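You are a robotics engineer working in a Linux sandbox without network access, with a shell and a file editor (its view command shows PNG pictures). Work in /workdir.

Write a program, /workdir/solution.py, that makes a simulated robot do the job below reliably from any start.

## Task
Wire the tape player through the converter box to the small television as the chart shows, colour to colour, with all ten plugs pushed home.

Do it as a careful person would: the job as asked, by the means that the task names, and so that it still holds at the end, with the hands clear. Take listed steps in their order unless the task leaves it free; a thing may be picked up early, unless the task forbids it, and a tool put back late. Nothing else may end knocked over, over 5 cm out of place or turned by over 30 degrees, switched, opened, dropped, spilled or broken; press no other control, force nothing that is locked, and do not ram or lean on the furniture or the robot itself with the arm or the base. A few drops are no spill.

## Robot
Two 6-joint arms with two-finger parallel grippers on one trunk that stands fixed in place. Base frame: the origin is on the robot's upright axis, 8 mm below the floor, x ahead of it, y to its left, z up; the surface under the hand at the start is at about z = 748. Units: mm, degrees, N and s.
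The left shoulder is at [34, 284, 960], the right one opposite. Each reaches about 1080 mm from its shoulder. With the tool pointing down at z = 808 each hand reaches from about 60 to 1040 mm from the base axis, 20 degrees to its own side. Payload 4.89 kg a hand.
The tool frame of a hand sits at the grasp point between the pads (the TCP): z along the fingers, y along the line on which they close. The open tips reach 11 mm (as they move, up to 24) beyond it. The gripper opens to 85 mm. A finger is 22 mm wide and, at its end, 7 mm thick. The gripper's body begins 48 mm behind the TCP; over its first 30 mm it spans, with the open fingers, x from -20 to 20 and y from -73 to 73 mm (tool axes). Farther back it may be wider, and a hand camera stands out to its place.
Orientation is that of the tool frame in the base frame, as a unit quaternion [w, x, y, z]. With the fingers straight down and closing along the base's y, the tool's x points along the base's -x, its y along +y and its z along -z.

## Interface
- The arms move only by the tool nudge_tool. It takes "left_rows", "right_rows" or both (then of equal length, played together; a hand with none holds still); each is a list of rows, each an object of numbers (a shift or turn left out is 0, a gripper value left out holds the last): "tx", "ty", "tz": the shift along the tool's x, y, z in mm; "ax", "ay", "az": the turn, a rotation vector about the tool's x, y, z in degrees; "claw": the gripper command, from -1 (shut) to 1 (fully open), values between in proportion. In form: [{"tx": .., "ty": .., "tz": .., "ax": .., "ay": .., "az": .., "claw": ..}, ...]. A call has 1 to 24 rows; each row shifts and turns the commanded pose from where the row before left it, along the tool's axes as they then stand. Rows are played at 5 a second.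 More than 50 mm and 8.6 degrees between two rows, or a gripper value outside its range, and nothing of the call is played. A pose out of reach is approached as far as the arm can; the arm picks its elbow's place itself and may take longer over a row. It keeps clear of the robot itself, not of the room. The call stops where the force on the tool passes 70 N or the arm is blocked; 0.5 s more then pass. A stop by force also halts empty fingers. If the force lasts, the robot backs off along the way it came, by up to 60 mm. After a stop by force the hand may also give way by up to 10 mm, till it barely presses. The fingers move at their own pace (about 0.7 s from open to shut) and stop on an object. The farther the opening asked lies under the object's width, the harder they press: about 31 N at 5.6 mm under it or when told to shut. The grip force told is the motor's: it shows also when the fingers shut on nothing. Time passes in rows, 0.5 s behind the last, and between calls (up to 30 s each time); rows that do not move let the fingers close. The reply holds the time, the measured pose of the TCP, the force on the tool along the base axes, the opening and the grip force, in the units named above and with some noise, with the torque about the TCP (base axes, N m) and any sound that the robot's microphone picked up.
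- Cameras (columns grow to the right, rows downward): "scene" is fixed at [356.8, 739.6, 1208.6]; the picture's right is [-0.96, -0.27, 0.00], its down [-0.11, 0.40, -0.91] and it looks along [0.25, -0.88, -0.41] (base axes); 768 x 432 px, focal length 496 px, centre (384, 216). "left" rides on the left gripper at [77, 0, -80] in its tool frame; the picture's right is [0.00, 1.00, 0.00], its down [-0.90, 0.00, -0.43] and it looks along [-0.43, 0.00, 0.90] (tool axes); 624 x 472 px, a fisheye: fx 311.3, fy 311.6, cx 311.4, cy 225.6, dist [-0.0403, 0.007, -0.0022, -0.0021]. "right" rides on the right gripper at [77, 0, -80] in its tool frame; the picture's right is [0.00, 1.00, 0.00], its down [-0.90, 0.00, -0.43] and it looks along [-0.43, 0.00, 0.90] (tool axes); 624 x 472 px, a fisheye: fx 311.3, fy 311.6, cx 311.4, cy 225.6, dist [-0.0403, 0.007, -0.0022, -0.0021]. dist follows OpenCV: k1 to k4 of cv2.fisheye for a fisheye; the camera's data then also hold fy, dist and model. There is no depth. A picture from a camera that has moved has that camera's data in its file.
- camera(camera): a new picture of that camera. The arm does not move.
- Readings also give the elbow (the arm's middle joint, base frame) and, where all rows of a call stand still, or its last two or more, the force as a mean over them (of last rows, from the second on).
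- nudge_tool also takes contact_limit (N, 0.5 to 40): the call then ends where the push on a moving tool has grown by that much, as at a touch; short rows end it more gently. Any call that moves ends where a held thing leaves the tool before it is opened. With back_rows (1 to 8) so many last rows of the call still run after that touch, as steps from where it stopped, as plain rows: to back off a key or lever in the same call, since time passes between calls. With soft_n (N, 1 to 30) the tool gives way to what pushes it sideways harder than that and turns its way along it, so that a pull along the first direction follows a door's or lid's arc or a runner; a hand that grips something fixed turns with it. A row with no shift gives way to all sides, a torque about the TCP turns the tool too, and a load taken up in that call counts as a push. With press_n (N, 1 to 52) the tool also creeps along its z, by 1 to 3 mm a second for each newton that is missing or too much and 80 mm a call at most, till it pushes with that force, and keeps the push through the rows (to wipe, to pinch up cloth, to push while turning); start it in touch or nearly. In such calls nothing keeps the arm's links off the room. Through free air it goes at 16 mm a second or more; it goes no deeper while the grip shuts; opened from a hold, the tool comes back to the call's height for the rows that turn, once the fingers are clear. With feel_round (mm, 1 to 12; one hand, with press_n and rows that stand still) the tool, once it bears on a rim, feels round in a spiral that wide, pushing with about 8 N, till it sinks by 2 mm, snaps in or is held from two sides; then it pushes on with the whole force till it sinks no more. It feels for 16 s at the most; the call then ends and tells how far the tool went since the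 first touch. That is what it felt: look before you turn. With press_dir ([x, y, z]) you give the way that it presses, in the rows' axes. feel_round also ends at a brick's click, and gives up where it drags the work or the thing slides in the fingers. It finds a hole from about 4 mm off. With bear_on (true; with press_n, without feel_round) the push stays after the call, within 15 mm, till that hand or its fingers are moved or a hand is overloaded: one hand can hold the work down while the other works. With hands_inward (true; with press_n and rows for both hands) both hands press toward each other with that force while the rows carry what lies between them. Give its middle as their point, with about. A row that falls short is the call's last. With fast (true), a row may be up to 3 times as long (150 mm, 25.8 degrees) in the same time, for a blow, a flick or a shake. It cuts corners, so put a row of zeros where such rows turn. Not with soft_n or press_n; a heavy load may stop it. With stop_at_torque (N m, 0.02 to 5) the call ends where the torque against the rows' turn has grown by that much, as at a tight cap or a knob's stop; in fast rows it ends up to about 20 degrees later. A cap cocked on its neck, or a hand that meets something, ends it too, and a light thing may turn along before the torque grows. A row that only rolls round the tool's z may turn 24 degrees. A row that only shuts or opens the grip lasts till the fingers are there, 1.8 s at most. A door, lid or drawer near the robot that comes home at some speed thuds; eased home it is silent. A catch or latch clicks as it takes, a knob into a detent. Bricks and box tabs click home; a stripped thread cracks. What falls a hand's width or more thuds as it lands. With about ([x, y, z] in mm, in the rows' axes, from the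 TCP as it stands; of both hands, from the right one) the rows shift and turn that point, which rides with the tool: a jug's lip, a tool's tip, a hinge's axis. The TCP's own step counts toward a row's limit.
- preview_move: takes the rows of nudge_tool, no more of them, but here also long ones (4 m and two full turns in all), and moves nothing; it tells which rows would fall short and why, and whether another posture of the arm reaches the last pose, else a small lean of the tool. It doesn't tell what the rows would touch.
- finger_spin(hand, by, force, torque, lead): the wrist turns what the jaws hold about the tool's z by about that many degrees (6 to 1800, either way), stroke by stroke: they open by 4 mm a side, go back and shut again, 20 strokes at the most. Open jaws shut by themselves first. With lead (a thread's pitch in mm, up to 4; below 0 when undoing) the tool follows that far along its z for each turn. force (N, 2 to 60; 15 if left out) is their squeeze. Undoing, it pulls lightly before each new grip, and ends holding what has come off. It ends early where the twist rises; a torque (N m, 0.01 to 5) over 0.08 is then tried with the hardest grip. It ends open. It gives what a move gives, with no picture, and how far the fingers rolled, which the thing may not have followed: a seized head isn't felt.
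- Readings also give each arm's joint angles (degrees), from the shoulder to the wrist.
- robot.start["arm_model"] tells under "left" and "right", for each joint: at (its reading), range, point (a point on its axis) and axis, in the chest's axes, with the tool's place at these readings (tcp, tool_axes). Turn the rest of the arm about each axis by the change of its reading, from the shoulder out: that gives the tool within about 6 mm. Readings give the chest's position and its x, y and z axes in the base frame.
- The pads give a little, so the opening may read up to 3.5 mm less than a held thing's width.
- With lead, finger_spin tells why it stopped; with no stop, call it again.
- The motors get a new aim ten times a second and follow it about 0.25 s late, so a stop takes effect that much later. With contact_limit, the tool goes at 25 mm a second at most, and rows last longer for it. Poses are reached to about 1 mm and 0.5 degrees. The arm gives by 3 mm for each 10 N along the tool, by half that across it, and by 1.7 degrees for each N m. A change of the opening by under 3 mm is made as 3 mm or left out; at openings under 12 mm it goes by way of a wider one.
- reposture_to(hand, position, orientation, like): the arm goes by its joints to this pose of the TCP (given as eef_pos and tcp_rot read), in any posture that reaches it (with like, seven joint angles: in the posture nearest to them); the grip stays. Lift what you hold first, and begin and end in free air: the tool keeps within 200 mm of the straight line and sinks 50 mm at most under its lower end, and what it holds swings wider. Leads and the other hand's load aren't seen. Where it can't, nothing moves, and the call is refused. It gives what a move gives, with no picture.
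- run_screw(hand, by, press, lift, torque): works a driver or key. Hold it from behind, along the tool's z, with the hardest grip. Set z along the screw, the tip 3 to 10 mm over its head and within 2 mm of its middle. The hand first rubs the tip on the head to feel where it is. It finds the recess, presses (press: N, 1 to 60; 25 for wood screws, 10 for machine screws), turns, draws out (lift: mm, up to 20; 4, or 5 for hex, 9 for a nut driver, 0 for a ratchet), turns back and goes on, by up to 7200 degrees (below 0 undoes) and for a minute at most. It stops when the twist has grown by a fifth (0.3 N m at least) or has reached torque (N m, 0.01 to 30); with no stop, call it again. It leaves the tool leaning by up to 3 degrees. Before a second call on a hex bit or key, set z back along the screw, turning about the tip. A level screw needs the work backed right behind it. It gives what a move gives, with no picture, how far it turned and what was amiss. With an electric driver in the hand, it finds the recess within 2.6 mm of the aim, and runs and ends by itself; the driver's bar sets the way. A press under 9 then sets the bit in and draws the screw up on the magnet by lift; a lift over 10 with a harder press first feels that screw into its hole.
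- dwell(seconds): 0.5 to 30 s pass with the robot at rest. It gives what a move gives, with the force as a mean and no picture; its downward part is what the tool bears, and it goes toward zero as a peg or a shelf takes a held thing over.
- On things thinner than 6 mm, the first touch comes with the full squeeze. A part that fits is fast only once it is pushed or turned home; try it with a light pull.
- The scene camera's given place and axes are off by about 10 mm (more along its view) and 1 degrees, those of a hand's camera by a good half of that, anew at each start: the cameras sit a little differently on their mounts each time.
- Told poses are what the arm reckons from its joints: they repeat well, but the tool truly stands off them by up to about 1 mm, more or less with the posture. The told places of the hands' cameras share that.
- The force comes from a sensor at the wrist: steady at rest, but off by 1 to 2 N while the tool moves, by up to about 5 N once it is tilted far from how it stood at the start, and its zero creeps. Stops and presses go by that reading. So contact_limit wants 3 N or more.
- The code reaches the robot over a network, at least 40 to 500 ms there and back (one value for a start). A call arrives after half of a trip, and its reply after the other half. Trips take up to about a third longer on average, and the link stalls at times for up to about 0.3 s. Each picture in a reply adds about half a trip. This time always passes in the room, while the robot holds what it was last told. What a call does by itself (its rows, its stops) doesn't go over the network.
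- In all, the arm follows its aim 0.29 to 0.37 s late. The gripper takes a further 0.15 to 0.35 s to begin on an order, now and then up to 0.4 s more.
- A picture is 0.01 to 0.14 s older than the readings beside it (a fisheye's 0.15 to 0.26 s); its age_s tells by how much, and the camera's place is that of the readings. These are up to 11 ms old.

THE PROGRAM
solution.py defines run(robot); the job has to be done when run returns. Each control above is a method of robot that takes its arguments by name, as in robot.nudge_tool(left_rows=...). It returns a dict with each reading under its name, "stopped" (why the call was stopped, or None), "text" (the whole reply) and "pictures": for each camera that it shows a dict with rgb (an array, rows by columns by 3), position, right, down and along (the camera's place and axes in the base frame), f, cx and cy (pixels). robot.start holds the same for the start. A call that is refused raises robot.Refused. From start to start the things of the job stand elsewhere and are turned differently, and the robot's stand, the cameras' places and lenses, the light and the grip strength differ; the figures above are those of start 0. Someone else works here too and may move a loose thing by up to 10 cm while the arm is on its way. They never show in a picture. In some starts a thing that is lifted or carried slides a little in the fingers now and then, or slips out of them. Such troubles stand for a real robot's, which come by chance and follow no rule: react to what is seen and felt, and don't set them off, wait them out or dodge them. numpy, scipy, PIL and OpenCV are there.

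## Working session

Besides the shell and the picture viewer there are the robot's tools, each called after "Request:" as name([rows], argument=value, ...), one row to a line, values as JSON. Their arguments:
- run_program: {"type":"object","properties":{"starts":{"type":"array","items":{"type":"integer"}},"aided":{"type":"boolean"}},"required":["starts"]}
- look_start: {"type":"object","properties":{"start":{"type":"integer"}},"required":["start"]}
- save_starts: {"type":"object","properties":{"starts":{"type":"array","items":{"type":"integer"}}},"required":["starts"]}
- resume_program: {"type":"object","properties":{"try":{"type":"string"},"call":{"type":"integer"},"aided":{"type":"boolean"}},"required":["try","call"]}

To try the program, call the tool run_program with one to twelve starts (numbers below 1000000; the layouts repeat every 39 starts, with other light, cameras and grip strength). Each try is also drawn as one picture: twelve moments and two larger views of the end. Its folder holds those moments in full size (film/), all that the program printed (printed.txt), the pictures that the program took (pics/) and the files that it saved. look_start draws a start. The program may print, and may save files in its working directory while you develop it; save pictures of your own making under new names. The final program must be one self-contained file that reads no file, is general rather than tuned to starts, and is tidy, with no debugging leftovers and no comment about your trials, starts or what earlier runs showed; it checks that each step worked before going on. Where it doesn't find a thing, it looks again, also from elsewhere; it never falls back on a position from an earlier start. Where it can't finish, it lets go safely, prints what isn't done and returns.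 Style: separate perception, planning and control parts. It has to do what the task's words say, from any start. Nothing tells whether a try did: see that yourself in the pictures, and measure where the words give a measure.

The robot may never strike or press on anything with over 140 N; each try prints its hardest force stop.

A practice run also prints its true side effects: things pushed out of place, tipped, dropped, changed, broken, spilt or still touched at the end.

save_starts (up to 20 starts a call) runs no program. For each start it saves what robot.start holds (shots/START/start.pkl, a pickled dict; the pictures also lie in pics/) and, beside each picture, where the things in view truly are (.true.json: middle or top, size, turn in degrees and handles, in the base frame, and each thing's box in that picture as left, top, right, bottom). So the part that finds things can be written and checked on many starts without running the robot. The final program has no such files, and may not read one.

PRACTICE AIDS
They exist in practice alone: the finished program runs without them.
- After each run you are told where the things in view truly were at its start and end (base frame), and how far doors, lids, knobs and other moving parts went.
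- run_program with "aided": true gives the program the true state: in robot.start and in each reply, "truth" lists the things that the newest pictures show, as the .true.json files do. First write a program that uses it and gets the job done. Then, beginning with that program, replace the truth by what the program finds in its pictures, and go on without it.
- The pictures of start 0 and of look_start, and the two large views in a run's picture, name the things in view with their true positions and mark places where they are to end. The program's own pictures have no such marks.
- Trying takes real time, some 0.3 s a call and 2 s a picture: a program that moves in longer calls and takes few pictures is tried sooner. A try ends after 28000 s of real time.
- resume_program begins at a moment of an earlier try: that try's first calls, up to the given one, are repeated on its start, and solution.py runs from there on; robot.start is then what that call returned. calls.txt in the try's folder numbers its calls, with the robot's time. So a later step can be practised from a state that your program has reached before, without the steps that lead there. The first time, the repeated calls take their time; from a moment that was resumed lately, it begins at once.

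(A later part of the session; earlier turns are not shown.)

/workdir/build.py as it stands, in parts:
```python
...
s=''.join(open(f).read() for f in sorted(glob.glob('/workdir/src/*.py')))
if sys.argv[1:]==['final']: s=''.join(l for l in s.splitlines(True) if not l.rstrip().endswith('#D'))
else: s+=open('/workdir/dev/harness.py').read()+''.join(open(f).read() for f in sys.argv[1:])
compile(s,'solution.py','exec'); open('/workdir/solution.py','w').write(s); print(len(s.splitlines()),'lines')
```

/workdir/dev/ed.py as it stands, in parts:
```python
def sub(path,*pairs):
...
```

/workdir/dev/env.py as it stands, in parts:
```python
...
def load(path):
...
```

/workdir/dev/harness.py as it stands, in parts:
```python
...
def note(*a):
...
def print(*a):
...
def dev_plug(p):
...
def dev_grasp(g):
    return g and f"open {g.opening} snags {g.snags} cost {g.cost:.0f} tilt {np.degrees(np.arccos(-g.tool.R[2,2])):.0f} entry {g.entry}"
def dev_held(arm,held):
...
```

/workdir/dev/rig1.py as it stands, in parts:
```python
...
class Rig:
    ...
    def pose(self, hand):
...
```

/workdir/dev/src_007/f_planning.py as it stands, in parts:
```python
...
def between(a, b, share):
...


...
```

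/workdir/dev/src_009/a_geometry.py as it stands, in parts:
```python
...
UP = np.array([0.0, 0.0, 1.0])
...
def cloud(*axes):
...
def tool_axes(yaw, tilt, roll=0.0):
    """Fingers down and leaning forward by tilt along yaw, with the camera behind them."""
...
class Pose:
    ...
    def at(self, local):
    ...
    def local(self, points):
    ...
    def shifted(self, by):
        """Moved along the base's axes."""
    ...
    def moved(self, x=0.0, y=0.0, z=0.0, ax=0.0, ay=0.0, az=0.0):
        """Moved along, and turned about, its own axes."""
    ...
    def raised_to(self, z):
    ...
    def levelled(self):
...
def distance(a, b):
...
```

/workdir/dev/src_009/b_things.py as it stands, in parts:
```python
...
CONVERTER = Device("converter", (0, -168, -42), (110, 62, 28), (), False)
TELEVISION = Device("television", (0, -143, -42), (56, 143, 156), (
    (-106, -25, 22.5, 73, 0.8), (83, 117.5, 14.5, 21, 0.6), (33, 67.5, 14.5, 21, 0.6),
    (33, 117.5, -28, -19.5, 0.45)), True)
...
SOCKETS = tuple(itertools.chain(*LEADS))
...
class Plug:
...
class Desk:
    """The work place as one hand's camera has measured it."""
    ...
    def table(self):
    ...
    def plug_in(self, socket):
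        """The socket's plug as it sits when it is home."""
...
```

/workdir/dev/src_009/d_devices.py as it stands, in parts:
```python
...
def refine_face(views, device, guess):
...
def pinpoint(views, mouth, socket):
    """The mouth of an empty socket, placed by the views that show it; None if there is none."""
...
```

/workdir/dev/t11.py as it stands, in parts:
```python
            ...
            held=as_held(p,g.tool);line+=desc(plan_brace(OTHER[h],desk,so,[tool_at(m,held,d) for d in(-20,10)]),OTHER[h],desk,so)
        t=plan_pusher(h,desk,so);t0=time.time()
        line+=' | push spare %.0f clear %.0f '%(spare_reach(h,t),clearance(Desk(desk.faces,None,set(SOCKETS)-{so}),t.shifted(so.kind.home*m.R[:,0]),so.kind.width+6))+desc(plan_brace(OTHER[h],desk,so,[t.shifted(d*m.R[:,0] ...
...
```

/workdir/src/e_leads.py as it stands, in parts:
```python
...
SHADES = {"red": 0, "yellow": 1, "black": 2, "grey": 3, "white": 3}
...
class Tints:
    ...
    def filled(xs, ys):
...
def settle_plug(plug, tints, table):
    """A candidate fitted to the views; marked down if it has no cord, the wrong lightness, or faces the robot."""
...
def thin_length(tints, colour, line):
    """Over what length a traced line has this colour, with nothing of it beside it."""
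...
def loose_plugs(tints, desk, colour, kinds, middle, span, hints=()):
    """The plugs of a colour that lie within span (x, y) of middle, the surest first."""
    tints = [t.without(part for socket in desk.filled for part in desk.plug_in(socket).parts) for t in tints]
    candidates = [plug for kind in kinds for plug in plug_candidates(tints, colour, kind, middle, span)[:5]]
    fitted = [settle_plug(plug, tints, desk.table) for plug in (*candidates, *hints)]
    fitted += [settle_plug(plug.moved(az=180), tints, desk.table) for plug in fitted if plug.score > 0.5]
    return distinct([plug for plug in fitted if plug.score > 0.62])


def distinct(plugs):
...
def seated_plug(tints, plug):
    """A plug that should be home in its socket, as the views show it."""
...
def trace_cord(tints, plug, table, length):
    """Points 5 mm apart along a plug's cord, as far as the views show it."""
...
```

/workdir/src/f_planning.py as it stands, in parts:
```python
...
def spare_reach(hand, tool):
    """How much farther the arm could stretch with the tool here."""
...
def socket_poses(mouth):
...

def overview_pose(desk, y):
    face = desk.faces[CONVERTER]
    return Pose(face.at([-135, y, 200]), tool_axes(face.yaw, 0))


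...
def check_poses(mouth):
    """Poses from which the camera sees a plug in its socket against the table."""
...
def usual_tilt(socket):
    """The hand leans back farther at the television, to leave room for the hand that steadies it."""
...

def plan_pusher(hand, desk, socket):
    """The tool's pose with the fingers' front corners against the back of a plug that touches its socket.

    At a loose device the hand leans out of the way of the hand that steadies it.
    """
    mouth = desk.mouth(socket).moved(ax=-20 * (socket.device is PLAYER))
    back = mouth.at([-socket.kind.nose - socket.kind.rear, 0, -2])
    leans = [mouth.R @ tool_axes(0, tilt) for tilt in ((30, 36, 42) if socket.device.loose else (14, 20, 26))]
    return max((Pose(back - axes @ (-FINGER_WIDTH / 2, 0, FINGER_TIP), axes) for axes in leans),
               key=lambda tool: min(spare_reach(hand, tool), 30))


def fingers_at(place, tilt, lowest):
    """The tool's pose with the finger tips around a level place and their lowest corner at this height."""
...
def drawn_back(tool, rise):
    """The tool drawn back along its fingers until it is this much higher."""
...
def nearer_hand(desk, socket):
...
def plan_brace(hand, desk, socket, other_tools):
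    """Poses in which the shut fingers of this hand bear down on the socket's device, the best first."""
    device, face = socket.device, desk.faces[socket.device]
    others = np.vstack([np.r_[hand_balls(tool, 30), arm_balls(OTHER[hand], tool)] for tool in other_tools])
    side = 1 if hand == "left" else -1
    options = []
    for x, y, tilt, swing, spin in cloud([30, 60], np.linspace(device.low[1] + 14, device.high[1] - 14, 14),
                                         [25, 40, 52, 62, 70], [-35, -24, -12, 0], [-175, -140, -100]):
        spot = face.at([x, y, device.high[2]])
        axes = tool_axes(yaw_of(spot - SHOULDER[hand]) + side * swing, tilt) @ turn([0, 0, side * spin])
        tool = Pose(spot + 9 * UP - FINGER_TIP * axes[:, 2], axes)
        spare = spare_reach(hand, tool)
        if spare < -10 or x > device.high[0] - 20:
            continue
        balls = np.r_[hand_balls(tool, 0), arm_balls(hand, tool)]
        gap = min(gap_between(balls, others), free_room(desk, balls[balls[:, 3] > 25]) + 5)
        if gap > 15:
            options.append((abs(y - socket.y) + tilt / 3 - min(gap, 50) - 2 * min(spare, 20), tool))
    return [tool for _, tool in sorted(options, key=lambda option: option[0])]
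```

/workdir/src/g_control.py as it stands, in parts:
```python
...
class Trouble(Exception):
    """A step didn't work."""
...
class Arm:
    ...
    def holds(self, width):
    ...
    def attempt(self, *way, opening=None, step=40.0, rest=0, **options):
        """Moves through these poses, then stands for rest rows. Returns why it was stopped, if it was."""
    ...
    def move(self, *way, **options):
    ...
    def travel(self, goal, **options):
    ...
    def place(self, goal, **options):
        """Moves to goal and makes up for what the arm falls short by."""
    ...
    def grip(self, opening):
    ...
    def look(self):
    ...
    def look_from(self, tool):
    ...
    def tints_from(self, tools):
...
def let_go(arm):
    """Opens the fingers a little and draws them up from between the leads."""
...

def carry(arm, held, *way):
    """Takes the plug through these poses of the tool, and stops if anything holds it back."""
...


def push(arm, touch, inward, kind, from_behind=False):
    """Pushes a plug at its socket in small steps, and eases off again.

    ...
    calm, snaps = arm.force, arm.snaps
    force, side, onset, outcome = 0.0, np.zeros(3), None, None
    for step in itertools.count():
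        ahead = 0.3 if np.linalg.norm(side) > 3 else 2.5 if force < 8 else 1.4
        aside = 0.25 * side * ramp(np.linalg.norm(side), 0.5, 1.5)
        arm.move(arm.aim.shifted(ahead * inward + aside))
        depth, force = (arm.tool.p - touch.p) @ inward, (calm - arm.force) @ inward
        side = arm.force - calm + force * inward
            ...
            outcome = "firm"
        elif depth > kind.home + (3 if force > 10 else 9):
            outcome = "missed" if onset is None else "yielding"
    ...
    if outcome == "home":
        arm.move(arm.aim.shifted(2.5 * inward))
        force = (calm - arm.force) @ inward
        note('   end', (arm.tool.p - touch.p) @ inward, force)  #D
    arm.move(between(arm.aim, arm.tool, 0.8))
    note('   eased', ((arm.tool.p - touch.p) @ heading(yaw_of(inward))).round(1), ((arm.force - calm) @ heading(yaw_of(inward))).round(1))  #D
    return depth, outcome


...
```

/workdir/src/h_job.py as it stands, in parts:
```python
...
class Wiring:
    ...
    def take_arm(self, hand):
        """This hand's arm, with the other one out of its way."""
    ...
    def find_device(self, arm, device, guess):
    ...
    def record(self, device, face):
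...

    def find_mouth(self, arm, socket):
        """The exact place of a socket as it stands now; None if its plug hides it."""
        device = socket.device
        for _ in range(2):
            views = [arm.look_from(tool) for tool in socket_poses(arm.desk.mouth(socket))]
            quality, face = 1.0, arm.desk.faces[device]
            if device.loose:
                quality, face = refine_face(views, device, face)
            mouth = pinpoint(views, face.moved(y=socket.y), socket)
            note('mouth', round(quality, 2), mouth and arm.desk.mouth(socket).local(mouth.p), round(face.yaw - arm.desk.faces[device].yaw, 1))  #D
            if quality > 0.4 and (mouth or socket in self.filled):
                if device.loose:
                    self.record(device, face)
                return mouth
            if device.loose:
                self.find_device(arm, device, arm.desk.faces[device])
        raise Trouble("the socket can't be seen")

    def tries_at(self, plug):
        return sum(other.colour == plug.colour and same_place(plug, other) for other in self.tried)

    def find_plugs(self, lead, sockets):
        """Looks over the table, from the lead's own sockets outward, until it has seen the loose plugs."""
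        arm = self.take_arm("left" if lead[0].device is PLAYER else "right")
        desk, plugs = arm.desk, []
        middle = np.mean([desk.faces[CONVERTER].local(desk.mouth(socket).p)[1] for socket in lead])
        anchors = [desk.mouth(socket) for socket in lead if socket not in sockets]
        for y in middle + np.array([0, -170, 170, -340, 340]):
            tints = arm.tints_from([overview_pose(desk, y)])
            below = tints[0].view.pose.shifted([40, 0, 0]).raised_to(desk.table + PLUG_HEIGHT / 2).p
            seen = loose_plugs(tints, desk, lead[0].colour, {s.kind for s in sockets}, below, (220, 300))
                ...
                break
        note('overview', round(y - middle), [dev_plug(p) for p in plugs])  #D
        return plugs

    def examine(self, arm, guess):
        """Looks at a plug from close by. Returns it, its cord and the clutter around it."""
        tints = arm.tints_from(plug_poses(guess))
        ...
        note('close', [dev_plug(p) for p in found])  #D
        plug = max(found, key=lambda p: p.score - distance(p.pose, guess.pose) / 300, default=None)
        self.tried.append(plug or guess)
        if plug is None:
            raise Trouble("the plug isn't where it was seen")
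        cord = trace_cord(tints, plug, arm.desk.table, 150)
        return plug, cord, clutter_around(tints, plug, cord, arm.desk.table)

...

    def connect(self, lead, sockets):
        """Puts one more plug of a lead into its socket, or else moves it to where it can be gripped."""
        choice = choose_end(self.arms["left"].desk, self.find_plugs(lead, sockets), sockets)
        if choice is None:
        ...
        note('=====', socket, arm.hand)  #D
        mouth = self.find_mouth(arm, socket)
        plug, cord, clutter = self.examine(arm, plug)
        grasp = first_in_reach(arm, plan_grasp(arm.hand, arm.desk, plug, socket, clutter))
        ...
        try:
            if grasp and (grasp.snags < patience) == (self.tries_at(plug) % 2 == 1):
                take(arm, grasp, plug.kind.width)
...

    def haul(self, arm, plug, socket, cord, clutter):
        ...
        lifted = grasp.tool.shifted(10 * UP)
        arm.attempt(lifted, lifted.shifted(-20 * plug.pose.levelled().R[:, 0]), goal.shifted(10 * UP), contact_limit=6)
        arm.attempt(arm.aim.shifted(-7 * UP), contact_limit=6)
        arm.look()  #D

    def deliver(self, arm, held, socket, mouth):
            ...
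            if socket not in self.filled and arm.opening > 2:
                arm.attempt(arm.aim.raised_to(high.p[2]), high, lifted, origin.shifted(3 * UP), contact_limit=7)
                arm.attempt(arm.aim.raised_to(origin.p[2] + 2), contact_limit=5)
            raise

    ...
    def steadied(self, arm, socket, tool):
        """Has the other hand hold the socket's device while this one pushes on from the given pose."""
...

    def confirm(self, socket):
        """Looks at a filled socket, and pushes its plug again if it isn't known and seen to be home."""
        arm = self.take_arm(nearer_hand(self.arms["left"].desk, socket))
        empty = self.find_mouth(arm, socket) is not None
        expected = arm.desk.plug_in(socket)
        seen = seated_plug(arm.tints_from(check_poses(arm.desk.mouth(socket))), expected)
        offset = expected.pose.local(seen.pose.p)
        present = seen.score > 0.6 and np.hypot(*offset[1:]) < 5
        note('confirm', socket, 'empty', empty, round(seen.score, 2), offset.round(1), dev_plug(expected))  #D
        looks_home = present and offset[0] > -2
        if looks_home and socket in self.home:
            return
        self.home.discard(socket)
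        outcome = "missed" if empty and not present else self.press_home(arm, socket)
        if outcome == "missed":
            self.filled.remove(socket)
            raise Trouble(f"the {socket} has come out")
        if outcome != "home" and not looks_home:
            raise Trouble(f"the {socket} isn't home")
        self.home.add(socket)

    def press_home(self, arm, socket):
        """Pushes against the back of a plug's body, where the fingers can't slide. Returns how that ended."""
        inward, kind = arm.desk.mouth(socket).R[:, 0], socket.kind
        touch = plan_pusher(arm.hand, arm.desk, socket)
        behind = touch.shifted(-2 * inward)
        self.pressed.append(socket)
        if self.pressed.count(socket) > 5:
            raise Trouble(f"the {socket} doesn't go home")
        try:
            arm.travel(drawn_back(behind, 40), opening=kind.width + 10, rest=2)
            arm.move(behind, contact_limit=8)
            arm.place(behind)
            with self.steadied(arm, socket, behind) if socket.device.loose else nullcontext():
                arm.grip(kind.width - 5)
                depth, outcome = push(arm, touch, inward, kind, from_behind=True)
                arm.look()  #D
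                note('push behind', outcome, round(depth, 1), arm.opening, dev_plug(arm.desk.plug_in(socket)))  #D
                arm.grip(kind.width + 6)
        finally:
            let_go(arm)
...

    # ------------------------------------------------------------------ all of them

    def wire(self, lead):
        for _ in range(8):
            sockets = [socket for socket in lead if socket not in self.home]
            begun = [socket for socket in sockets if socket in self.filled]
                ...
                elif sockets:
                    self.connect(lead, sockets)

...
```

```bash
cd /workdir && python - <<'E'
exec(open('dev/ed.py').read())
# perception
sub('src/e_leads.py','''    return distinct([plug for plug in fitted if plug.score > 0.62])
''','''    fitted = [doubted(plug, tints, desk) for plug in distinct(fitted) if plug.score > 0.62]
    return distinct([plug for plug in fitted if plug.score > 0.62])


def doubted(plug, tints, desk):
    """The plug, marked down if a loose plug of another lead of its shade fits better there."""
    rivals = {(s.colour, s.kind) for s in SOCKETS if s not in desk.filled and s.colour != plug.colour
              and (SHADES[s.colour], s.kind.flat) == (SHADES[plug.colour], plug.kind.flat)}
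    scores = [settle_plug(Plug(*rival, plug.pose), tints, desk.table).score for rival in rivals]
    return replace(plug, score=2 * plug.score - max([plug.score, *scores]))
''')
# planning
sub('src/f_planning.py','''def overview_pose(desk, y):
    face = desk.faces[CONVERTER]
    return Pose(face.at([-135, y, 200]), tool_axes(face.yaw, 0))
''','''def overview_poses(desk, lead, attempt):
    """Poses over the table, from the lead's own sockets outward. Later attempts look from other places."""
    face = desk.faces[CONVERTER]
    x, y = ((-135, 0), (-135, 0), (-100, 60), (-170, -60))[attempt % 4]
    y += np.mean([face.local(desk.mouth(socket).p)[1] for socket in lead])
    return [Pose(face.at([x, y + side, 200]), tool_axes(face.yaw, 0)) for side in (0, -170, 170, -340, 340)]
''','''def plan_pusher(hand, desk, socket):
    """The tool's pose with the fingers' front corners against the back of a plug that touches its socket.
''','''def plan_pusher(hand, desk, socket, plug):
    """The tool's pose with the fingers' front corners against the back of the plug in a socket.
''','''    back = mouth.at([-socket.kind.nose - socket.kind.rear, 0, -2])
''','''    back = plug.pose.at([-plug.kind.rear, 0, -0.5])
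''','cloud([30, 60], np.linspace','cloud([18, 30, 60], np.linspace','(-35, -24, -12, 0)'.replace('(','[').replace(')',']'),'[-35, -26, -18, -10, 0]',
'''        if gap > 15:
            options.append((abs(y - socket.y) + tilt / 3 - min(gap, 50) - 2 * min(spare, 20), tool))
''','''        if gap > 0:
            margins = min(gap, 50) + 2 * min(gap, 15) + 2 * min(spare, 20) + min(x, 30)
            options.append((abs(y - socket.y) + tilt / 3 - margins, tool))
''')
# control
between('src/g_control.py','def carry(','def push(','''def lead_gently(arm, *way):
    """Moves through these poses unless a lead in the fingers is held back. Returns whether it got there."""
    calm = arm.force
    for goal in way:
        stops = 0
        while arm.attempt(goal, contact_limit=7, rest=2 * (goal is way[-1])):
            stops += 1
            if stops > 2 or np.linalg.norm(arm.force - calm) > 5:
                return False
    return True


def carry(arm, held, *way):
    if not lead_gently(arm, *way):
        raise Trouble("the lead is held back")
    if not arm.holds(held.kind.width):
        raise Trouble("the plug has slipped out of the fingers")


''')
sub('src/g_control.py','''    force, side, onset, outcome = 0.0, np.zeros(3), None, None
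''','''    force, side, onset, outcome = 0.0, np.zeros(3), None, None
    if from_behind:
        arm.grip(0)
''','''        arm.move(arm.aim.shifted(ahead * inward + aside))
''','''        arm.attempt(arm.aim.shifted(ahead * inward + aside))
''','(3 if force > 10 else 9)','(3 if force > 5 else 9)','''        arm.move(arm.aim.shifted(2.5 * inward))
        force = (calm - arm.force) @ inward
        note('   end', (arm.tool.p - touch.p) @ inward, force)  #D
    arm.move(between(arm.aim, arm.tool, 0.8))
''','''        arm.attempt(arm.aim.shifted(2.5 * inward))
        note('   end', (arm.tool.p - touch.p) @ inward, (calm - arm.force) @ inward)  #D
    arm.attempt(between(arm.aim, arm.tool, 0.8))
''')
# job
between('src/h_job.py','    def find_mouth','    def tries_at','''    def find_mouth(self, arm, socket):
        """Measures where a socket's device stands now. Returns the socket's mouth, or None if it is hidden."""
        device = socket.device
        for again in (False, True):
            if again and device.loose:
                self.find_device(arm, device, arm.desk.faces[device])
            views = [arm.look_from(tool) for tool in socket_poses(arm.desk.mouth(socket))]
            quality, face = 1.0, arm.desk.faces[device]
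            if device.loose:
                quality, face = refine_face(views, device, face)
            mouth = pinpoint(views, face.moved(y=socket.y), socket)
            note('mouth', round(quality, 2), mouth and arm.desk.mouth(socket).local(mouth.p), round(face.yaw - arm.desk.faces[device].yaw, 1))  #D
            if quality > 0.4 and (mouth or again or socket in self.filled):
                if device.loose:
                    self.record(device, face)
                return mouth
        raise Trouble(f"the {device.name} can't be made out")

''')
sub('src/h_job.py','''    def find_plugs(self, lead, sockets):
        """Looks over the table, from the lead's own sockets outward, until it has seen the loose plugs."""
''','''    def find_plugs(self, lead, sockets, attempt):
        """Looks over the table until it has seen the loose plugs for these sockets of a lead."""
''','''        middle = np.mean([desk.faces[CONVERTER].local(desk.mouth(socket).p)[1] for socket in lead])
''','','''        for y in middle + np.array([0, -170, 170, -340, 340]):
            tints = arm.tints_from([overview_pose(desk, y)])
''','''        for tool in overview_poses(desk, lead, attempt):
            tints = arm.tints_from([tool])
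''',"note('overview', round(y - middle), ","note('overview', ",
'''        plug = max(found, key=lambda p: p.score - distance(p.pose, guess.pose) / 300, default=None)
        self.tried.append(plug or guess)
        if plug is None:
            raise Trouble("the plug isn't where it was seen")
        cord = trace_cord(tints, plug, arm.desk.table, 150)
''','''        plug = max(found, key=lambda p: p.score - distance(p.pose, guess.pose) / 300, default=replace(guess, score=0))
        self.tried.append(plug)
        cord = trace_cord(tints, plug, arm.desk.table, 150)
        if not found and thin_length(tints, plug.colour, cord) < 60:
            raise Trouble("the plug isn't where it was seen")
''','''Returns it, its cord and the clutter around it."""''','''Returns it (scored 0 if it is covered), its cord and the clutter."""''',
'def connect(self, lead, sockets):','def connect(self, lead, sockets, attempt):','self.find_plugs(lead, sockets), sockets)','self.find_plugs(lead, sockets, attempt), sockets)',
'''        mouth = self.find_mouth(arm, socket)
        plug, cord''','''        mouth = self.find_mouth(arm, socket) or arm.desk.mouth(socket)
        plug, cord''','if grasp and (grasp.snags','if grasp and plug.score and (grasp.snags',
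'''        arm.attempt(lifted, lifted.shifted(-20 * plug.pose.levelled().R[:, 0]), goal.shifted(10 * UP), contact_limit=6)
        arm.attempt(arm.aim.shifted(-7 * UP), contact_limit=6)
''','''        lead_gently(arm, lifted, lifted.shifted(-20 * plug.pose.levelled().R[:, 0]), goal.shifted(10 * UP))
        lead_gently(arm, arm.aim.shifted(-7 * UP))
''','''                arm.attempt(arm.aim.raised_to(high.p[2]), high, lifted, origin.shifted(3 * UP), contact_limit=7)
''','''                lead_gently(arm, arm.aim.raised_to(high.p[2]), high, lifted, origin.shifted(3 * UP))
''','''        for _ in range(8):
''','''        for attempt in range(8):
''','self.connect(lead, sockets)','self.connect(lead, sockets, attempt)')
between('src/h_job.py','    def confirm','    # ------------------------------------------------------------------ all of them','''    def confirm(self, socket):
        """Looks at a filled socket, and pushes its plug again if it isn't known and seen to be home."""
        arm = self.take_arm(nearer_hand(self.arms["left"].desk, socket))
        empty = self.find_mouth(arm, socket) is not None
        expected = arm.desk.plug_in(socket)
        seen = seated_plug(arm.tints_from(check_poses(arm.desk.mouth(socket))), expected)
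        offset = expected.pose.local(seen.pose.p)
        present = seen.score > 0.6 and np.hypot(*offset[1:]) < 5
        looks_home = present and offset[0] > -2
        note('confirm', socket, 'empty', empty, round(seen.score, 2), offset.round(1), dev_plug(expected))  #D
        if socket in self.home and (looks_home or not (present or empty)):
            return
        self.home.discard(socket)
        self.pressed.append(socket)
        if not present or self.pressed.count(socket) % 4 == 0:
            self.filled.remove(socket)
            if present or not empty:
                self.pull_out(arm, socket)
            raise Trouble(f"the {socket} has to be put in again")
        if self.press_home(arm, socket, seen) != "home" and not looks_home:
            raise Trouble(f"the {socket} isn't home")
        self.home.add(socket)

    def press_home(self, arm, socket, plug):
        """Pushes against the back of a plug's body, where the fingers can't slide. Returns how that ended."""
        mouth, kind = arm.desk.mouth(socket), socket.kind
        inward = mouth.R[:, 0]
        against = plan_pusher(arm.hand, arm.desk, socket, plug)
        behind = against.shifted(-3 * inward)
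        touch = against.shifted(-(mouth.local(plug.pose.p)[0] + kind.nose) * inward)
        try:
            arm.travel(drawn_back(behind, 40), opening=kind.width + 10, rest=2)
            arm.move(behind, contact_limit=8)
            arm.place(behind)
            with self.steadied(arm, socket, behind) if socket.device.loose else nullcontext():
                _, outcome = push(arm, touch, inward, kind, from_behind=True)
                arm.look()  #D
                note('push behind', outcome, round(_, 1), arm.opening, dev_plug(arm.desk.plug_in(socket)))  #D
                arm.grip(kind.width + 6)
        finally:
            let_go(arm)
        return outcome

    def pull_out(self, arm, socket):
        """Draws a plug that sits badly in its socket back onto the table."""
        mouth = arm.desk.mouth(socket)
        tool = fingers_at(mouth.moved(x=-32), usual_tilt(socket), arm.desk.table + 18)
        try:
            arm.travel(drawn_back(tool, 60), opening=30, rest=2)
            arm.attempt(tool, contact_limit=8)
            arm.grip(0)
            arm.look()  #D
            note('PULL OUT', arm.opening)  #D
            arm.attempt(arm.aim.shifted(-30 * mouth.R[:, 0]), contact_limit=35)
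            lead_gently(arm, arm.aim.shifted(-50 * mouth.R[:, 0] - 12 * UP))
        finally:
            let_go(arm)

''')
sub('dev/harness.py','np.arccos(-g.tool.R[2,2])','np.arccos(min(1,-g.tool.R[2,2]))')
sub('dev/t11.py','plan_pusher(h,desk,so)','plan_pusher(h,desk,so,desk.plug_in(so).moved(-so.kind.home))')
E
python build.py; python dev/t11.py 3 23 26 31 37 | cut -c1-150; cat > dev/t22.py <<'E'
exec(open('/workdir/dev/env.py').read())
D=load('runs/013_start23');desk=D[88]['desk'];so=SOCKETS[5];m=desk.mouth(so)
for tilt in(18,24,30,36):
  for dx in(0,15,30):
    d2=Desk({**desk.faces,TELEVISION:desk.faces[TELEVISION].moved(dx,-dx)},None,set());m=d2.mouth(so)
    t=fingers_at(m.moved(-44),tilt,m.p[2]-5);t0=time.time()
    b=plan_brace('left',d2,so,[t,t.shifted(30*m.R[:,0])])
    print(tilt,dx,len(b),[round(spare_reach('left',x)) for x in b[:8]],round(time.time()-t0,1))
E
python dev/t22.py
```

```text
1680 lines
3 black n133 [ 30. 129.] tilt 70 yaw -51 cam 0.9 spare 18 | push spare 298 clear 14 n145 [ 30. 129.] tilt 70 yaw -41 cam 0.9 spare 21 0.4
3 grey  n71 [ 30. 129.] tilt 62 yaw -51 cam 0.7 spare 15 | push spare 286 clear 14 n103 [ 30. 129.] tilt 62 yaw -51 cam 0.7 spare 15 0.4
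3 red    | push spare 186 clear 6 n268 [ 60. -40.] tilt 40 yaw 47 cam 0.6 spare 23 0.7
23 black n75 [ 18. 129.] tilt 70 yaw -50 cam 0.9 spare 15 | push spare 278 clear 14 n84 [ 18. 129.] tilt 70 yaw -50 cam 0.9 spare 15 0.4
23 grey  n39 [ 30. 129.] tilt 62 yaw -50 cam 0.7 spare 3 | push spare 266 clear 14 n53 [ 18. 129.] tilt 62 yaw -50 cam 0.7 spare 13 0.4
23 red    | push spare 186 clear 6 n298 [ 60. -40.] tilt 40 yaw 39 cam 0.6 spare 21 0.6
26 black n90 [ 18. 129.] tilt 70 yaw -55 cam 0.9 spare 19 | push spare 353 clear 14 n93 [ 18. 129.] tilt 70 yaw -55 cam 0.9 spare 19 0.4
26 grey  n46 [ 30. 129.] tilt 62 yaw -55 cam 0.7 spare 7 | push spare 345 clear 14 n66 [ 30. 129.] tilt 62 yaw -55 cam 0.7 spare 7 0.4
26 red    | push spare 233 clear 6 n628 [ 60. -40.] tilt 25 yaw 63 cam 0.4 spare 51 0.9
31 black n997 [30. 50.] tilt 25 yaw -69 cam 0.3 spare 37 | push spare 265 clear 14 n1235 [30. 50.] tilt 25 yaw -69 cam 0.4 spare 37 0.8
31 grey  n669 [ 30. 109.] tilt 25 yaw -66 cam 0.3 spare 72 | push spare 243 clear 14 n888 [ 30. 109.] tilt 25 yaw -66 cam 0.4 spare 72 0.8
31 red    | push spare 385 clear 6 n108 [ 30. -66.] tilt 52 yaw 63 cam 0.6 spare 29 0.4
37 black n150 [ 30. 129.] tilt 62 yaw -44 cam 0.9 spare 22 | push spare 206 clear 14 n186 [ 30. 129.] tilt 62 yaw -44 cam 0.9 spare 22 0.4
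37 grey  n61 [ 30. 129.] tilt 62 yaw -52 cam 0.7 spare 15 | push spare 187 clear 14 n103 [ 30. 129.] tilt 62 yaw -52 cam 0.7 spare 15 0.4
37 red    | push spare 232 clear 6 n127 [ 30. -66.] tilt 52 yaw 60 cam 0.6 spare 21 0.4
18 0 4 [-5, -5, -3, 7] 0.3
18 15 0 [] 0.3
18 30 0 [] 0.3
24 0 11 [-3, -5, -5, -4, 7, 6, -5, -4] 0.4
24 15 0 [] 0.3
24 30 0 [] 0.3
30 0 39 [3, 3, 6, -4, -4, 7, -3, 6] 0.4
30 15 4 [-8, -8, -6, -6] 0.3
30 30 0 [] 0.3
36 0 59 [13, 3, 6, 3, 13, 15, 15, -4] 0.3
36 15 8 [-8, -8, -6, -6, -6, -6, -3, -3] 0.3
36 30 0 [] 0.3
```

```bash
cd /workdir && wc -l src/*.py && cat build.py && ls runs | tail -20
```

```text
  130 src/a_geometry.py
  142 src/b_things.py
   81 src/c_view.py
  189 src/d_devices.py
  243 src/e_leads.py
  307 src/f_planning.py
  220 src/g_control.py
  309 src/h_job.py
 1621 total
import glob,sys
s=''.join(open(f).read() for f in sorted(glob.glob('/workdir/src/*.py')))
if sys.argv[1:]==['final']: s=''.join(l for l in s.splitlines(True) if not l.rstrip().endswith('#D'))
else: s+=open('/workdir/dev/harness.py').read()+''.join(open(f).read() for f in sys.argv[1:])
compile(s,'solution.py','exec'); open('/workdir/solution.py','w').write(s); print(len(s.splitlines()),'lines')
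009_start26
009_start28
009_start3
009_start32
009_start37
010_start19
011_start19
012_start19
013_start0
013_start14
013_start19
013_start20
013_start23
013_start24
013_start28
013_start29
013_start37
013_start38
013_start7
013_start9
```

```bash
cd /workdir && cat src/h_job.py
```

```text
# ====================================================================== the job

POKES = ((0, 0), (0, 1.5), (0, -1.5), (1.4, 0.7), (-1.4, 0.7), (1.4, -0.7), (-1.4, -0.7), (0, 3), (0, -3))


class Wiring:
    def __init__(self, robot):
        self.filled = set()     # the sockets that have a plug in them
        self.home = set()       # those of them whose plug is pushed home
        self.tried = []         # loose plugs, as they lay each time that a hand went for them
        self.pressed = []       # sockets, once for each time that their plug was pushed again
        self.arms = {hand: Arm(robot, hand, Desk(filled=self.filled)) for hand in HANDS}

    def take_arm(self, hand):
        """This hand's arm, with the other one out of its way."""
        self.arms[OTHER[hand]].park()
        return self.arms[hand]

    # ------------------------------------------------------------------ finding things

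    def survey(self):
        for arm in self.arms.values():
            arm.move(PARKED[arm.hand], opening=FULL_OPENING)
        self.measure_desk(self.take_arm("right"))
        self.find_device(self.arms["right"], TELEVISION, self.arms["right"].desk.faces[CONVERTER].moved(y=-350))
        self.measure_desk(self.take_arm("left"))

    def measure_desk(self, arm):
        for x, y in ((590, 30), (560, 200), (560, -140), (680, 30)):
            arm.move(Pose(np.array([x, y, 950.0]), tool_axes(0, 28)), rest=2)
            views = [arm.look()]
            faces = rough_faces(views[0])
            if CONVERTER in faces:
                arm.desk.faces.update(faces)
                result = calibrate(views + [arm.look_from(tool) for tool in calibration_poses(arm.desk)])
                if result:
                    arm.mount, desk = result
                    arm.desk = Desk(arm.desk.faces | desk.faces, desk.white, self.filled)
                    note('desk', arm.hand, arm.mount, arm.desk.faces[CONVERTER].p, arm.desk.faces[CONVERTER].yaw)  #D
                    return
        raise Trouble("the converter and the player weren't found")

    def find_device(self, arm, device, guess):
        for y in (0, -120, 120):
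            near = guess.moved(y=y)
            view = arm.look_from(viewpoint(near.at([0, 20, 35]), 340, near.yaw, 45))
            quality, face = search_face(view, device, near, 125)
            note('find', device.name, round(quality, 2), face.p, round(face.yaw, 1))  #D
            if quality > 0.55:
                return self.record(device, face)
        raise Trouble(f"the {device.name} wasn't found")

    def record(self, device, face):
        for arm in self.arms.values():
            arm.desk.faces[device] = face

    def find_mouth(self, arm, socket):
        """Measures where a socket's device stands now. Returns the socket's mouth, or None if it is hidden."""
        device = socket.device
        for again in (False, True):
            if again and device.loose:
                self.find_device(arm, device, arm.desk.faces[device])
            views = [arm.look_from(tool) for tool in socket_poses(arm.desk.mouth(socket))]
            quality, face = 1.0, arm.desk.faces[device]
            if device.loose:
                quality, face = refine_face(views, device, face)
            mouth = pinpoint(views, face.moved(y=socket.y), socket)
            note('mouth', round(quality, 2), mouth and arm.desk.mouth(socket).local(mouth.p), round(face.yaw - arm.desk.faces[device].yaw, 1))  #D
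            if quality > 0.4 and (mouth or again or socket in self.filled):
                if device.loose:
                    self.record(device, face)
                return mouth
        raise Trouble(f"the {device.name} can't be made out")

    def tries_at(self, plug):
        return sum(other.colour == plug.colour and same_place(plug, other) for other in self.tried)

    def find_plugs(self, lead, sockets, attempt):
        """Looks over the table until it has seen the loose plugs for these sockets of a lead."""
        arm = self.take_arm("left" if lead[0].device is PLAYER else "right")
        desk, plugs = arm.desk, []
        anchors = [desk.mouth(socket) for socket in lead if socket not in sockets]
        for tool in overview_poses(desk, lead, attempt):
            tints = arm.tints_from([tool])
            below = tints[0].view.pose.shifted([40, 0, 0]).raised_to(desk.table + PLUG_HEIGHT / 2).p
            seen = loose_plugs(tints, desk, lead[0].colour, {s.kind for s in sockets}, below, (220, 300))
            plugs = distinct(plugs + [replace(plug, score=plug.score - 0.04 * self.tries_at(plug)) for plug in seen
                                      if all(distance(plug.pose, anchor) < LEAD_LENGTH for anchor in anchors)])
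            if sum(plug.score > 0.86 for plug in plugs) >= len(sockets):
                break
        note('overview', [dev_plug(p) for p in plugs])  #D
        return plugs

    def examine(self, arm, guess):
        """Looks at a plug from close by. Returns it (scored 0 if it is covered), its cord and the clutter."""
        tints = arm.tints_from(plug_poses(guess))
        found = loose_plugs(tints, arm.desk, guess.colour, [guess.kind], guess.pose.p, (70, 70), [guess])
        note('close', [dev_plug(p) for p in found])  #D
        plug = max(found, key=lambda p: p.score - distance(p.pose, guess.pose) / 300, default=replace(guess, score=0))
        self.tried.append(plug)
        cord = trace_cord(tints, plug, arm.desk.table, 150)
        if not found and thin_length(tints, plug.colour, cord) < 60:
            raise Trouble("the plug isn't where it was seen")
        return plug, cord, clutter_around(tints, plug, cord, arm.desk.table)

    # ------------------------------------------------------------------ a loose plug

    def connect(self, lead, sockets, attempt):
        """Puts one more plug of a lead into its socket, or else moves it to where it can be gripped."""
        choice = choose_end(self.arms["left"].desk, self.find_plugs(lead, sockets, attempt), sockets)
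        if choice is None:
            raise Trouble("no loose plug was found")
        plug, socket = choice
        arm = self.take_arm(choose_hand({hand: arm.desk for hand, arm in self.arms.items()}, plug, socket))
        note('=====', socket, arm.hand)  #D
        mouth = self.find_mouth(arm, socket) or arm.desk.mouth(socket)
        plug, cord, clutter = self.examine(arm, plug)
        grasp = first_in_reach(arm, plan_grasp(arm.hand, arm.desk, plug, socket, clutter))
        dev_save('pick', plug=plug, cord=cord, clutter=clutter.astype(np.float32), grasp=grasp)  #D
        note('grasp', dev_grasp(grasp), 'cord', len(cord), 'tries', self.tries_at(plug))  #D
        patience = 40 + 15 * sum(other.colour == plug.colour for other in self.tried)
        try:
            if grasp and plug.score and (grasp.snags < patience) == (self.tries_at(plug) % 2 == 1):
                take(arm, grasp, plug.kind.width)
                self.deliver(arm, as_held(plug, arm.tool), socket, mouth)
            else:
                self.haul(arm, plug, socket, cord, clutter)
        finally:
            let_go(arm)

    def haul(self, arm, plug, socket, cord, clutter):
        """Drags a plug by its cord to a free place."""
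        grasp = first_in_reach(arm, plan_cord_grasp(arm.hand, arm.desk, cord, clutter))
        if grasp is None:
            raise Trouble("the lead can't be gripped where it lies")
        goal = plan_haul(arm.hand, arm.desk, plug, socket, grasp.tool, clutter)
        note('HAUL', dev_grasp(grasp), plug.pose.local(grasp.tool.at([0, 0, 24])), 'by', goal.p - grasp.tool.p, twist(grasp.tool, goal))  #D
        take(arm, grasp, CORD)
        lifted = grasp.tool.shifted(10 * UP)
        lead_gently(arm, lifted, lifted.shifted(-20 * plug.pose.levelled().R[:, 0]), goal.shifted(10 * UP))
        lead_gently(arm, arm.aim.shifted(-7 * UP))
        arm.look()  #D

    def deliver(self, arm, held, socket, mouth):
        """Takes a gripped plug into its socket. If that fails, it is laid back where it was."""
        origin, lifted = arm.aim, drawn_back(arm.aim, 25)
        high = lifted.shifted(UP * (arm.desk.table + CARRY_HEIGHT - lifted.at(held.pose.p)[2]))
        try:
            carry(arm, held, lifted, high)
            for pokes in (POKES[:3], POKES):
                self.insert(arm, self.inspect(arm, held, mouth), socket, mouth, pokes)
                if socket in self.filled:
                    return
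            raise Trouble("the plug doesn't find its socket")
        except Trouble:
            if socket not in self.filled and arm.opening > 2:
                lead_gently(arm, arm.aim.raised_to(high.p[2]), high, lifted, origin.shifted(3 * UP))
                arm.attempt(arm.aim.raised_to(origin.p[2] + 2), contact_limit=5)
            raise

    def inspect(self, arm, held, mouth):
        """Looks at how the plug sits between the fingers."""
        tints = []
        for x, y in ((-125, 8), (-110, -8)):
            tool = Pose(mouth.at([x, y, CARRY_HEIGHT - SOCKET_HEIGHT + FINGER_TIP]), tool_axes(mouth.yaw, 0))
            carry(arm, held, *route(arm.desk, arm.aim, tool, 50))
            tints.append(tints_of(arm.look(), arm.desk))
        seen = held_plug(tints, held)
        note('held', round(seen.score, 2), 'nose', (held.pose.local(seen.pose.at([held.kind.nose, 0, 0])) - [held.kind.nose, 0, 0]).round(1), dev_held(arm, held))  #D
        dev_save('held', held=held, seen=seen)  #D
        if seen.score < 0.7:
            raise Trouble("the fingers don't hold the plug as they should")
        return seen

    def insert(self, arm, held, socket, mouth, pokes):
        """Tries the held plug at these offsets (y, z) from the socket's mouth until it goes in."""
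        inward, ready = mouth.R[:, 0], tool_at(mouth, held, -20)
        carry(arm, held, ready.shifted(20 * UP - 10 * inward), ready)
        with self.steadied(arm, socket, ready) if socket.device is TELEVISION else nullcontext():
            for y, z in pokes:
                touch = tool_at(mouth.moved(y=y, z=z), held, 0)
                arm.place(touch.shifted(-5 * inward), step=15)
                self.filled.add(socket)
                depth, outcome = push(arm, touch, inward, held.kind)
                arm.look()  #D
                note('push', y, z, outcome, round(depth, 1), dev_held(arm, held))  #D
                if outcome == "home":
                    self.home.add(socket)
                if outcome not in ("rim", "missed"):
                    return arm.grip(held.kind.width + 6)
                arm.move(touch.shifted((min(depth, 0) - 6) * inward), step=10)
                self.filled.remove(socket)
                if outcome == "missed":
                    break
                held = held.moved(x=-depth)
            arm.move(ready, step=10)

    def steadied(self, arm, socket, tool):
        """Has the other hand hold the socket's device while this one pushes on from the given pose."""
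        helper = self.arms[OTHER[arm.hand]]
        stroke = [tool, tool.shifted(30 * arm.desk.mouth(socket).R[:, 0])]
        return bearing_down(helper, plan_brace(helper.hand, helper.desk, socket, stroke))

    # ------------------------------------------------------------------ a plug in its socket

    def confirm(self, socket):
        """Looks at a filled socket, and pushes its plug again if it isn't known and seen to be home."""
        arm = self.take_arm(nearer_hand(self.arms["left"].desk, socket))
        empty = self.find_mouth(arm, socket) is not None
        expected = arm.desk.plug_in(socket)
        seen = seated_plug(arm.tints_from(check_poses(arm.desk.mouth(socket))), expected)
        offset = expected.pose.local(seen.pose.p)
        present = seen.score > 0.6 and np.hypot(*offset[1:]) < 5
        looks_home = present and offset[0] > -2
        note('confirm', socket, 'empty', empty, round(seen.score, 2), offset.round(1), dev_plug(expected))  #D
        if socket in self.home and (looks_home or not (present or empty)):
            return
        self.home.discard(socket)
        self.pressed.append(socket)
        if not present or self.pressed.count(socket) % 4 == 0:
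            self.filled.remove(socket)
            if present or not empty:
                self.pull_out(arm, socket)
            raise Trouble(f"the {socket} has to be put in again")
        if self.press_home(arm, socket, seen) != "home" and not looks_home:
            raise Trouble(f"the {socket} isn't home")
        self.home.add(socket)

    def press_home(self, arm, socket, plug):
        """Pushes against the back of a plug's body, where the fingers can't slide. Returns how that ended."""
        mouth, kind = arm.desk.mouth(socket), socket.kind
        inward = mouth.R[:, 0]
        against = plan_pusher(arm.hand, arm.desk, socket, plug)
        behind = against.shifted(-3 * inward)
        touch = against.shifted(-(mouth.local(plug.pose.p)[0] + kind.nose) * inward)
        try:
            arm.travel(drawn_back(behind, 40), opening=kind.width + 10, rest=2)
            arm.move(behind, contact_limit=8)
            arm.place(behind)
            with self.steadied(arm, socket, behind) if socket.device.loose else nullcontext():
                _, outcome = push(arm, touch, inward, kind, from_behind=True)
                arm.look()  #D
                note('push behind', outcome, round(_, 1), arm.opening, dev_plug(arm.desk.plug_in(socket)))  #D
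                arm.grip(kind.width + 6)
        finally:
            let_go(arm)
        return outcome

    def pull_out(self, arm, socket):
        """Draws a plug that sits badly in its socket back onto the table."""
        mouth = arm.desk.mouth(socket)
        tool = fingers_at(mouth.moved(x=-32), usual_tilt(socket), arm.desk.table + 18)
        try:
            arm.travel(drawn_back(tool, 60), opening=30, rest=2)
            arm.attempt(tool, contact_limit=8)
            arm.grip(0)
            arm.look()  #D
            note('PULL OUT', arm.opening)  #D
            arm.attempt(arm.aim.shifted(-30 * mouth.R[:, 0]), contact_limit=35)
            lead_gently(arm, arm.aim.shifted(-50 * mouth.R[:, 0] - 12 * UP))
        finally:
            let_go(arm)

    # ------------------------------------------------------------------ all of them

    def wire(self, lead):
        for attempt in range(8):
            sockets = [socket for socket in lead if socket not in self.home]
            begun = [socket for socket in sockets if socket in self.filled]
            with reported(f"{lead[0].colour} lead"):
                if begun:
                    self.confirm(begun[0])
                elif sockets:
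                    self.connect(lead, sockets, attempt)

    def wire_all(self):
        for _ in range(2):
            for lead in LEADS:
                self.wire(lead)
            for socket in sorted(self.filled, key=lambda s: -self.arms["left"].desk.mouth(s).p[1]):
                with reported("Check"):
                    self.confirm(socket)
            if self.home.issuperset(SOCKETS):
                return


@contextmanager
def reported(step):
    """Prints what went wrong in a step and lets the job go on."""
    try:
        yield
    except Trouble as trouble:
        print(f"{step}: {trouble}")


def run(robot):
    wiring = Wiring(robot)
    dev_start(wiring)  #D
    try:
        wiring.survey()
        wiring.wire_all()
    except (Trouble, robot.Refused) as trouble:
        print(f"Stopped: {trouble}")
    for arm in wiring.arms.values():
        with reported("Parking"):
            arm.park()
    dev_end(wiring)  #D
    missing = [str(socket) for socket in SOCKETS if socket not in wiring.home]
    print("Not done: " + ", ".join(missing) if missing else "All ten plugs are home.")
```

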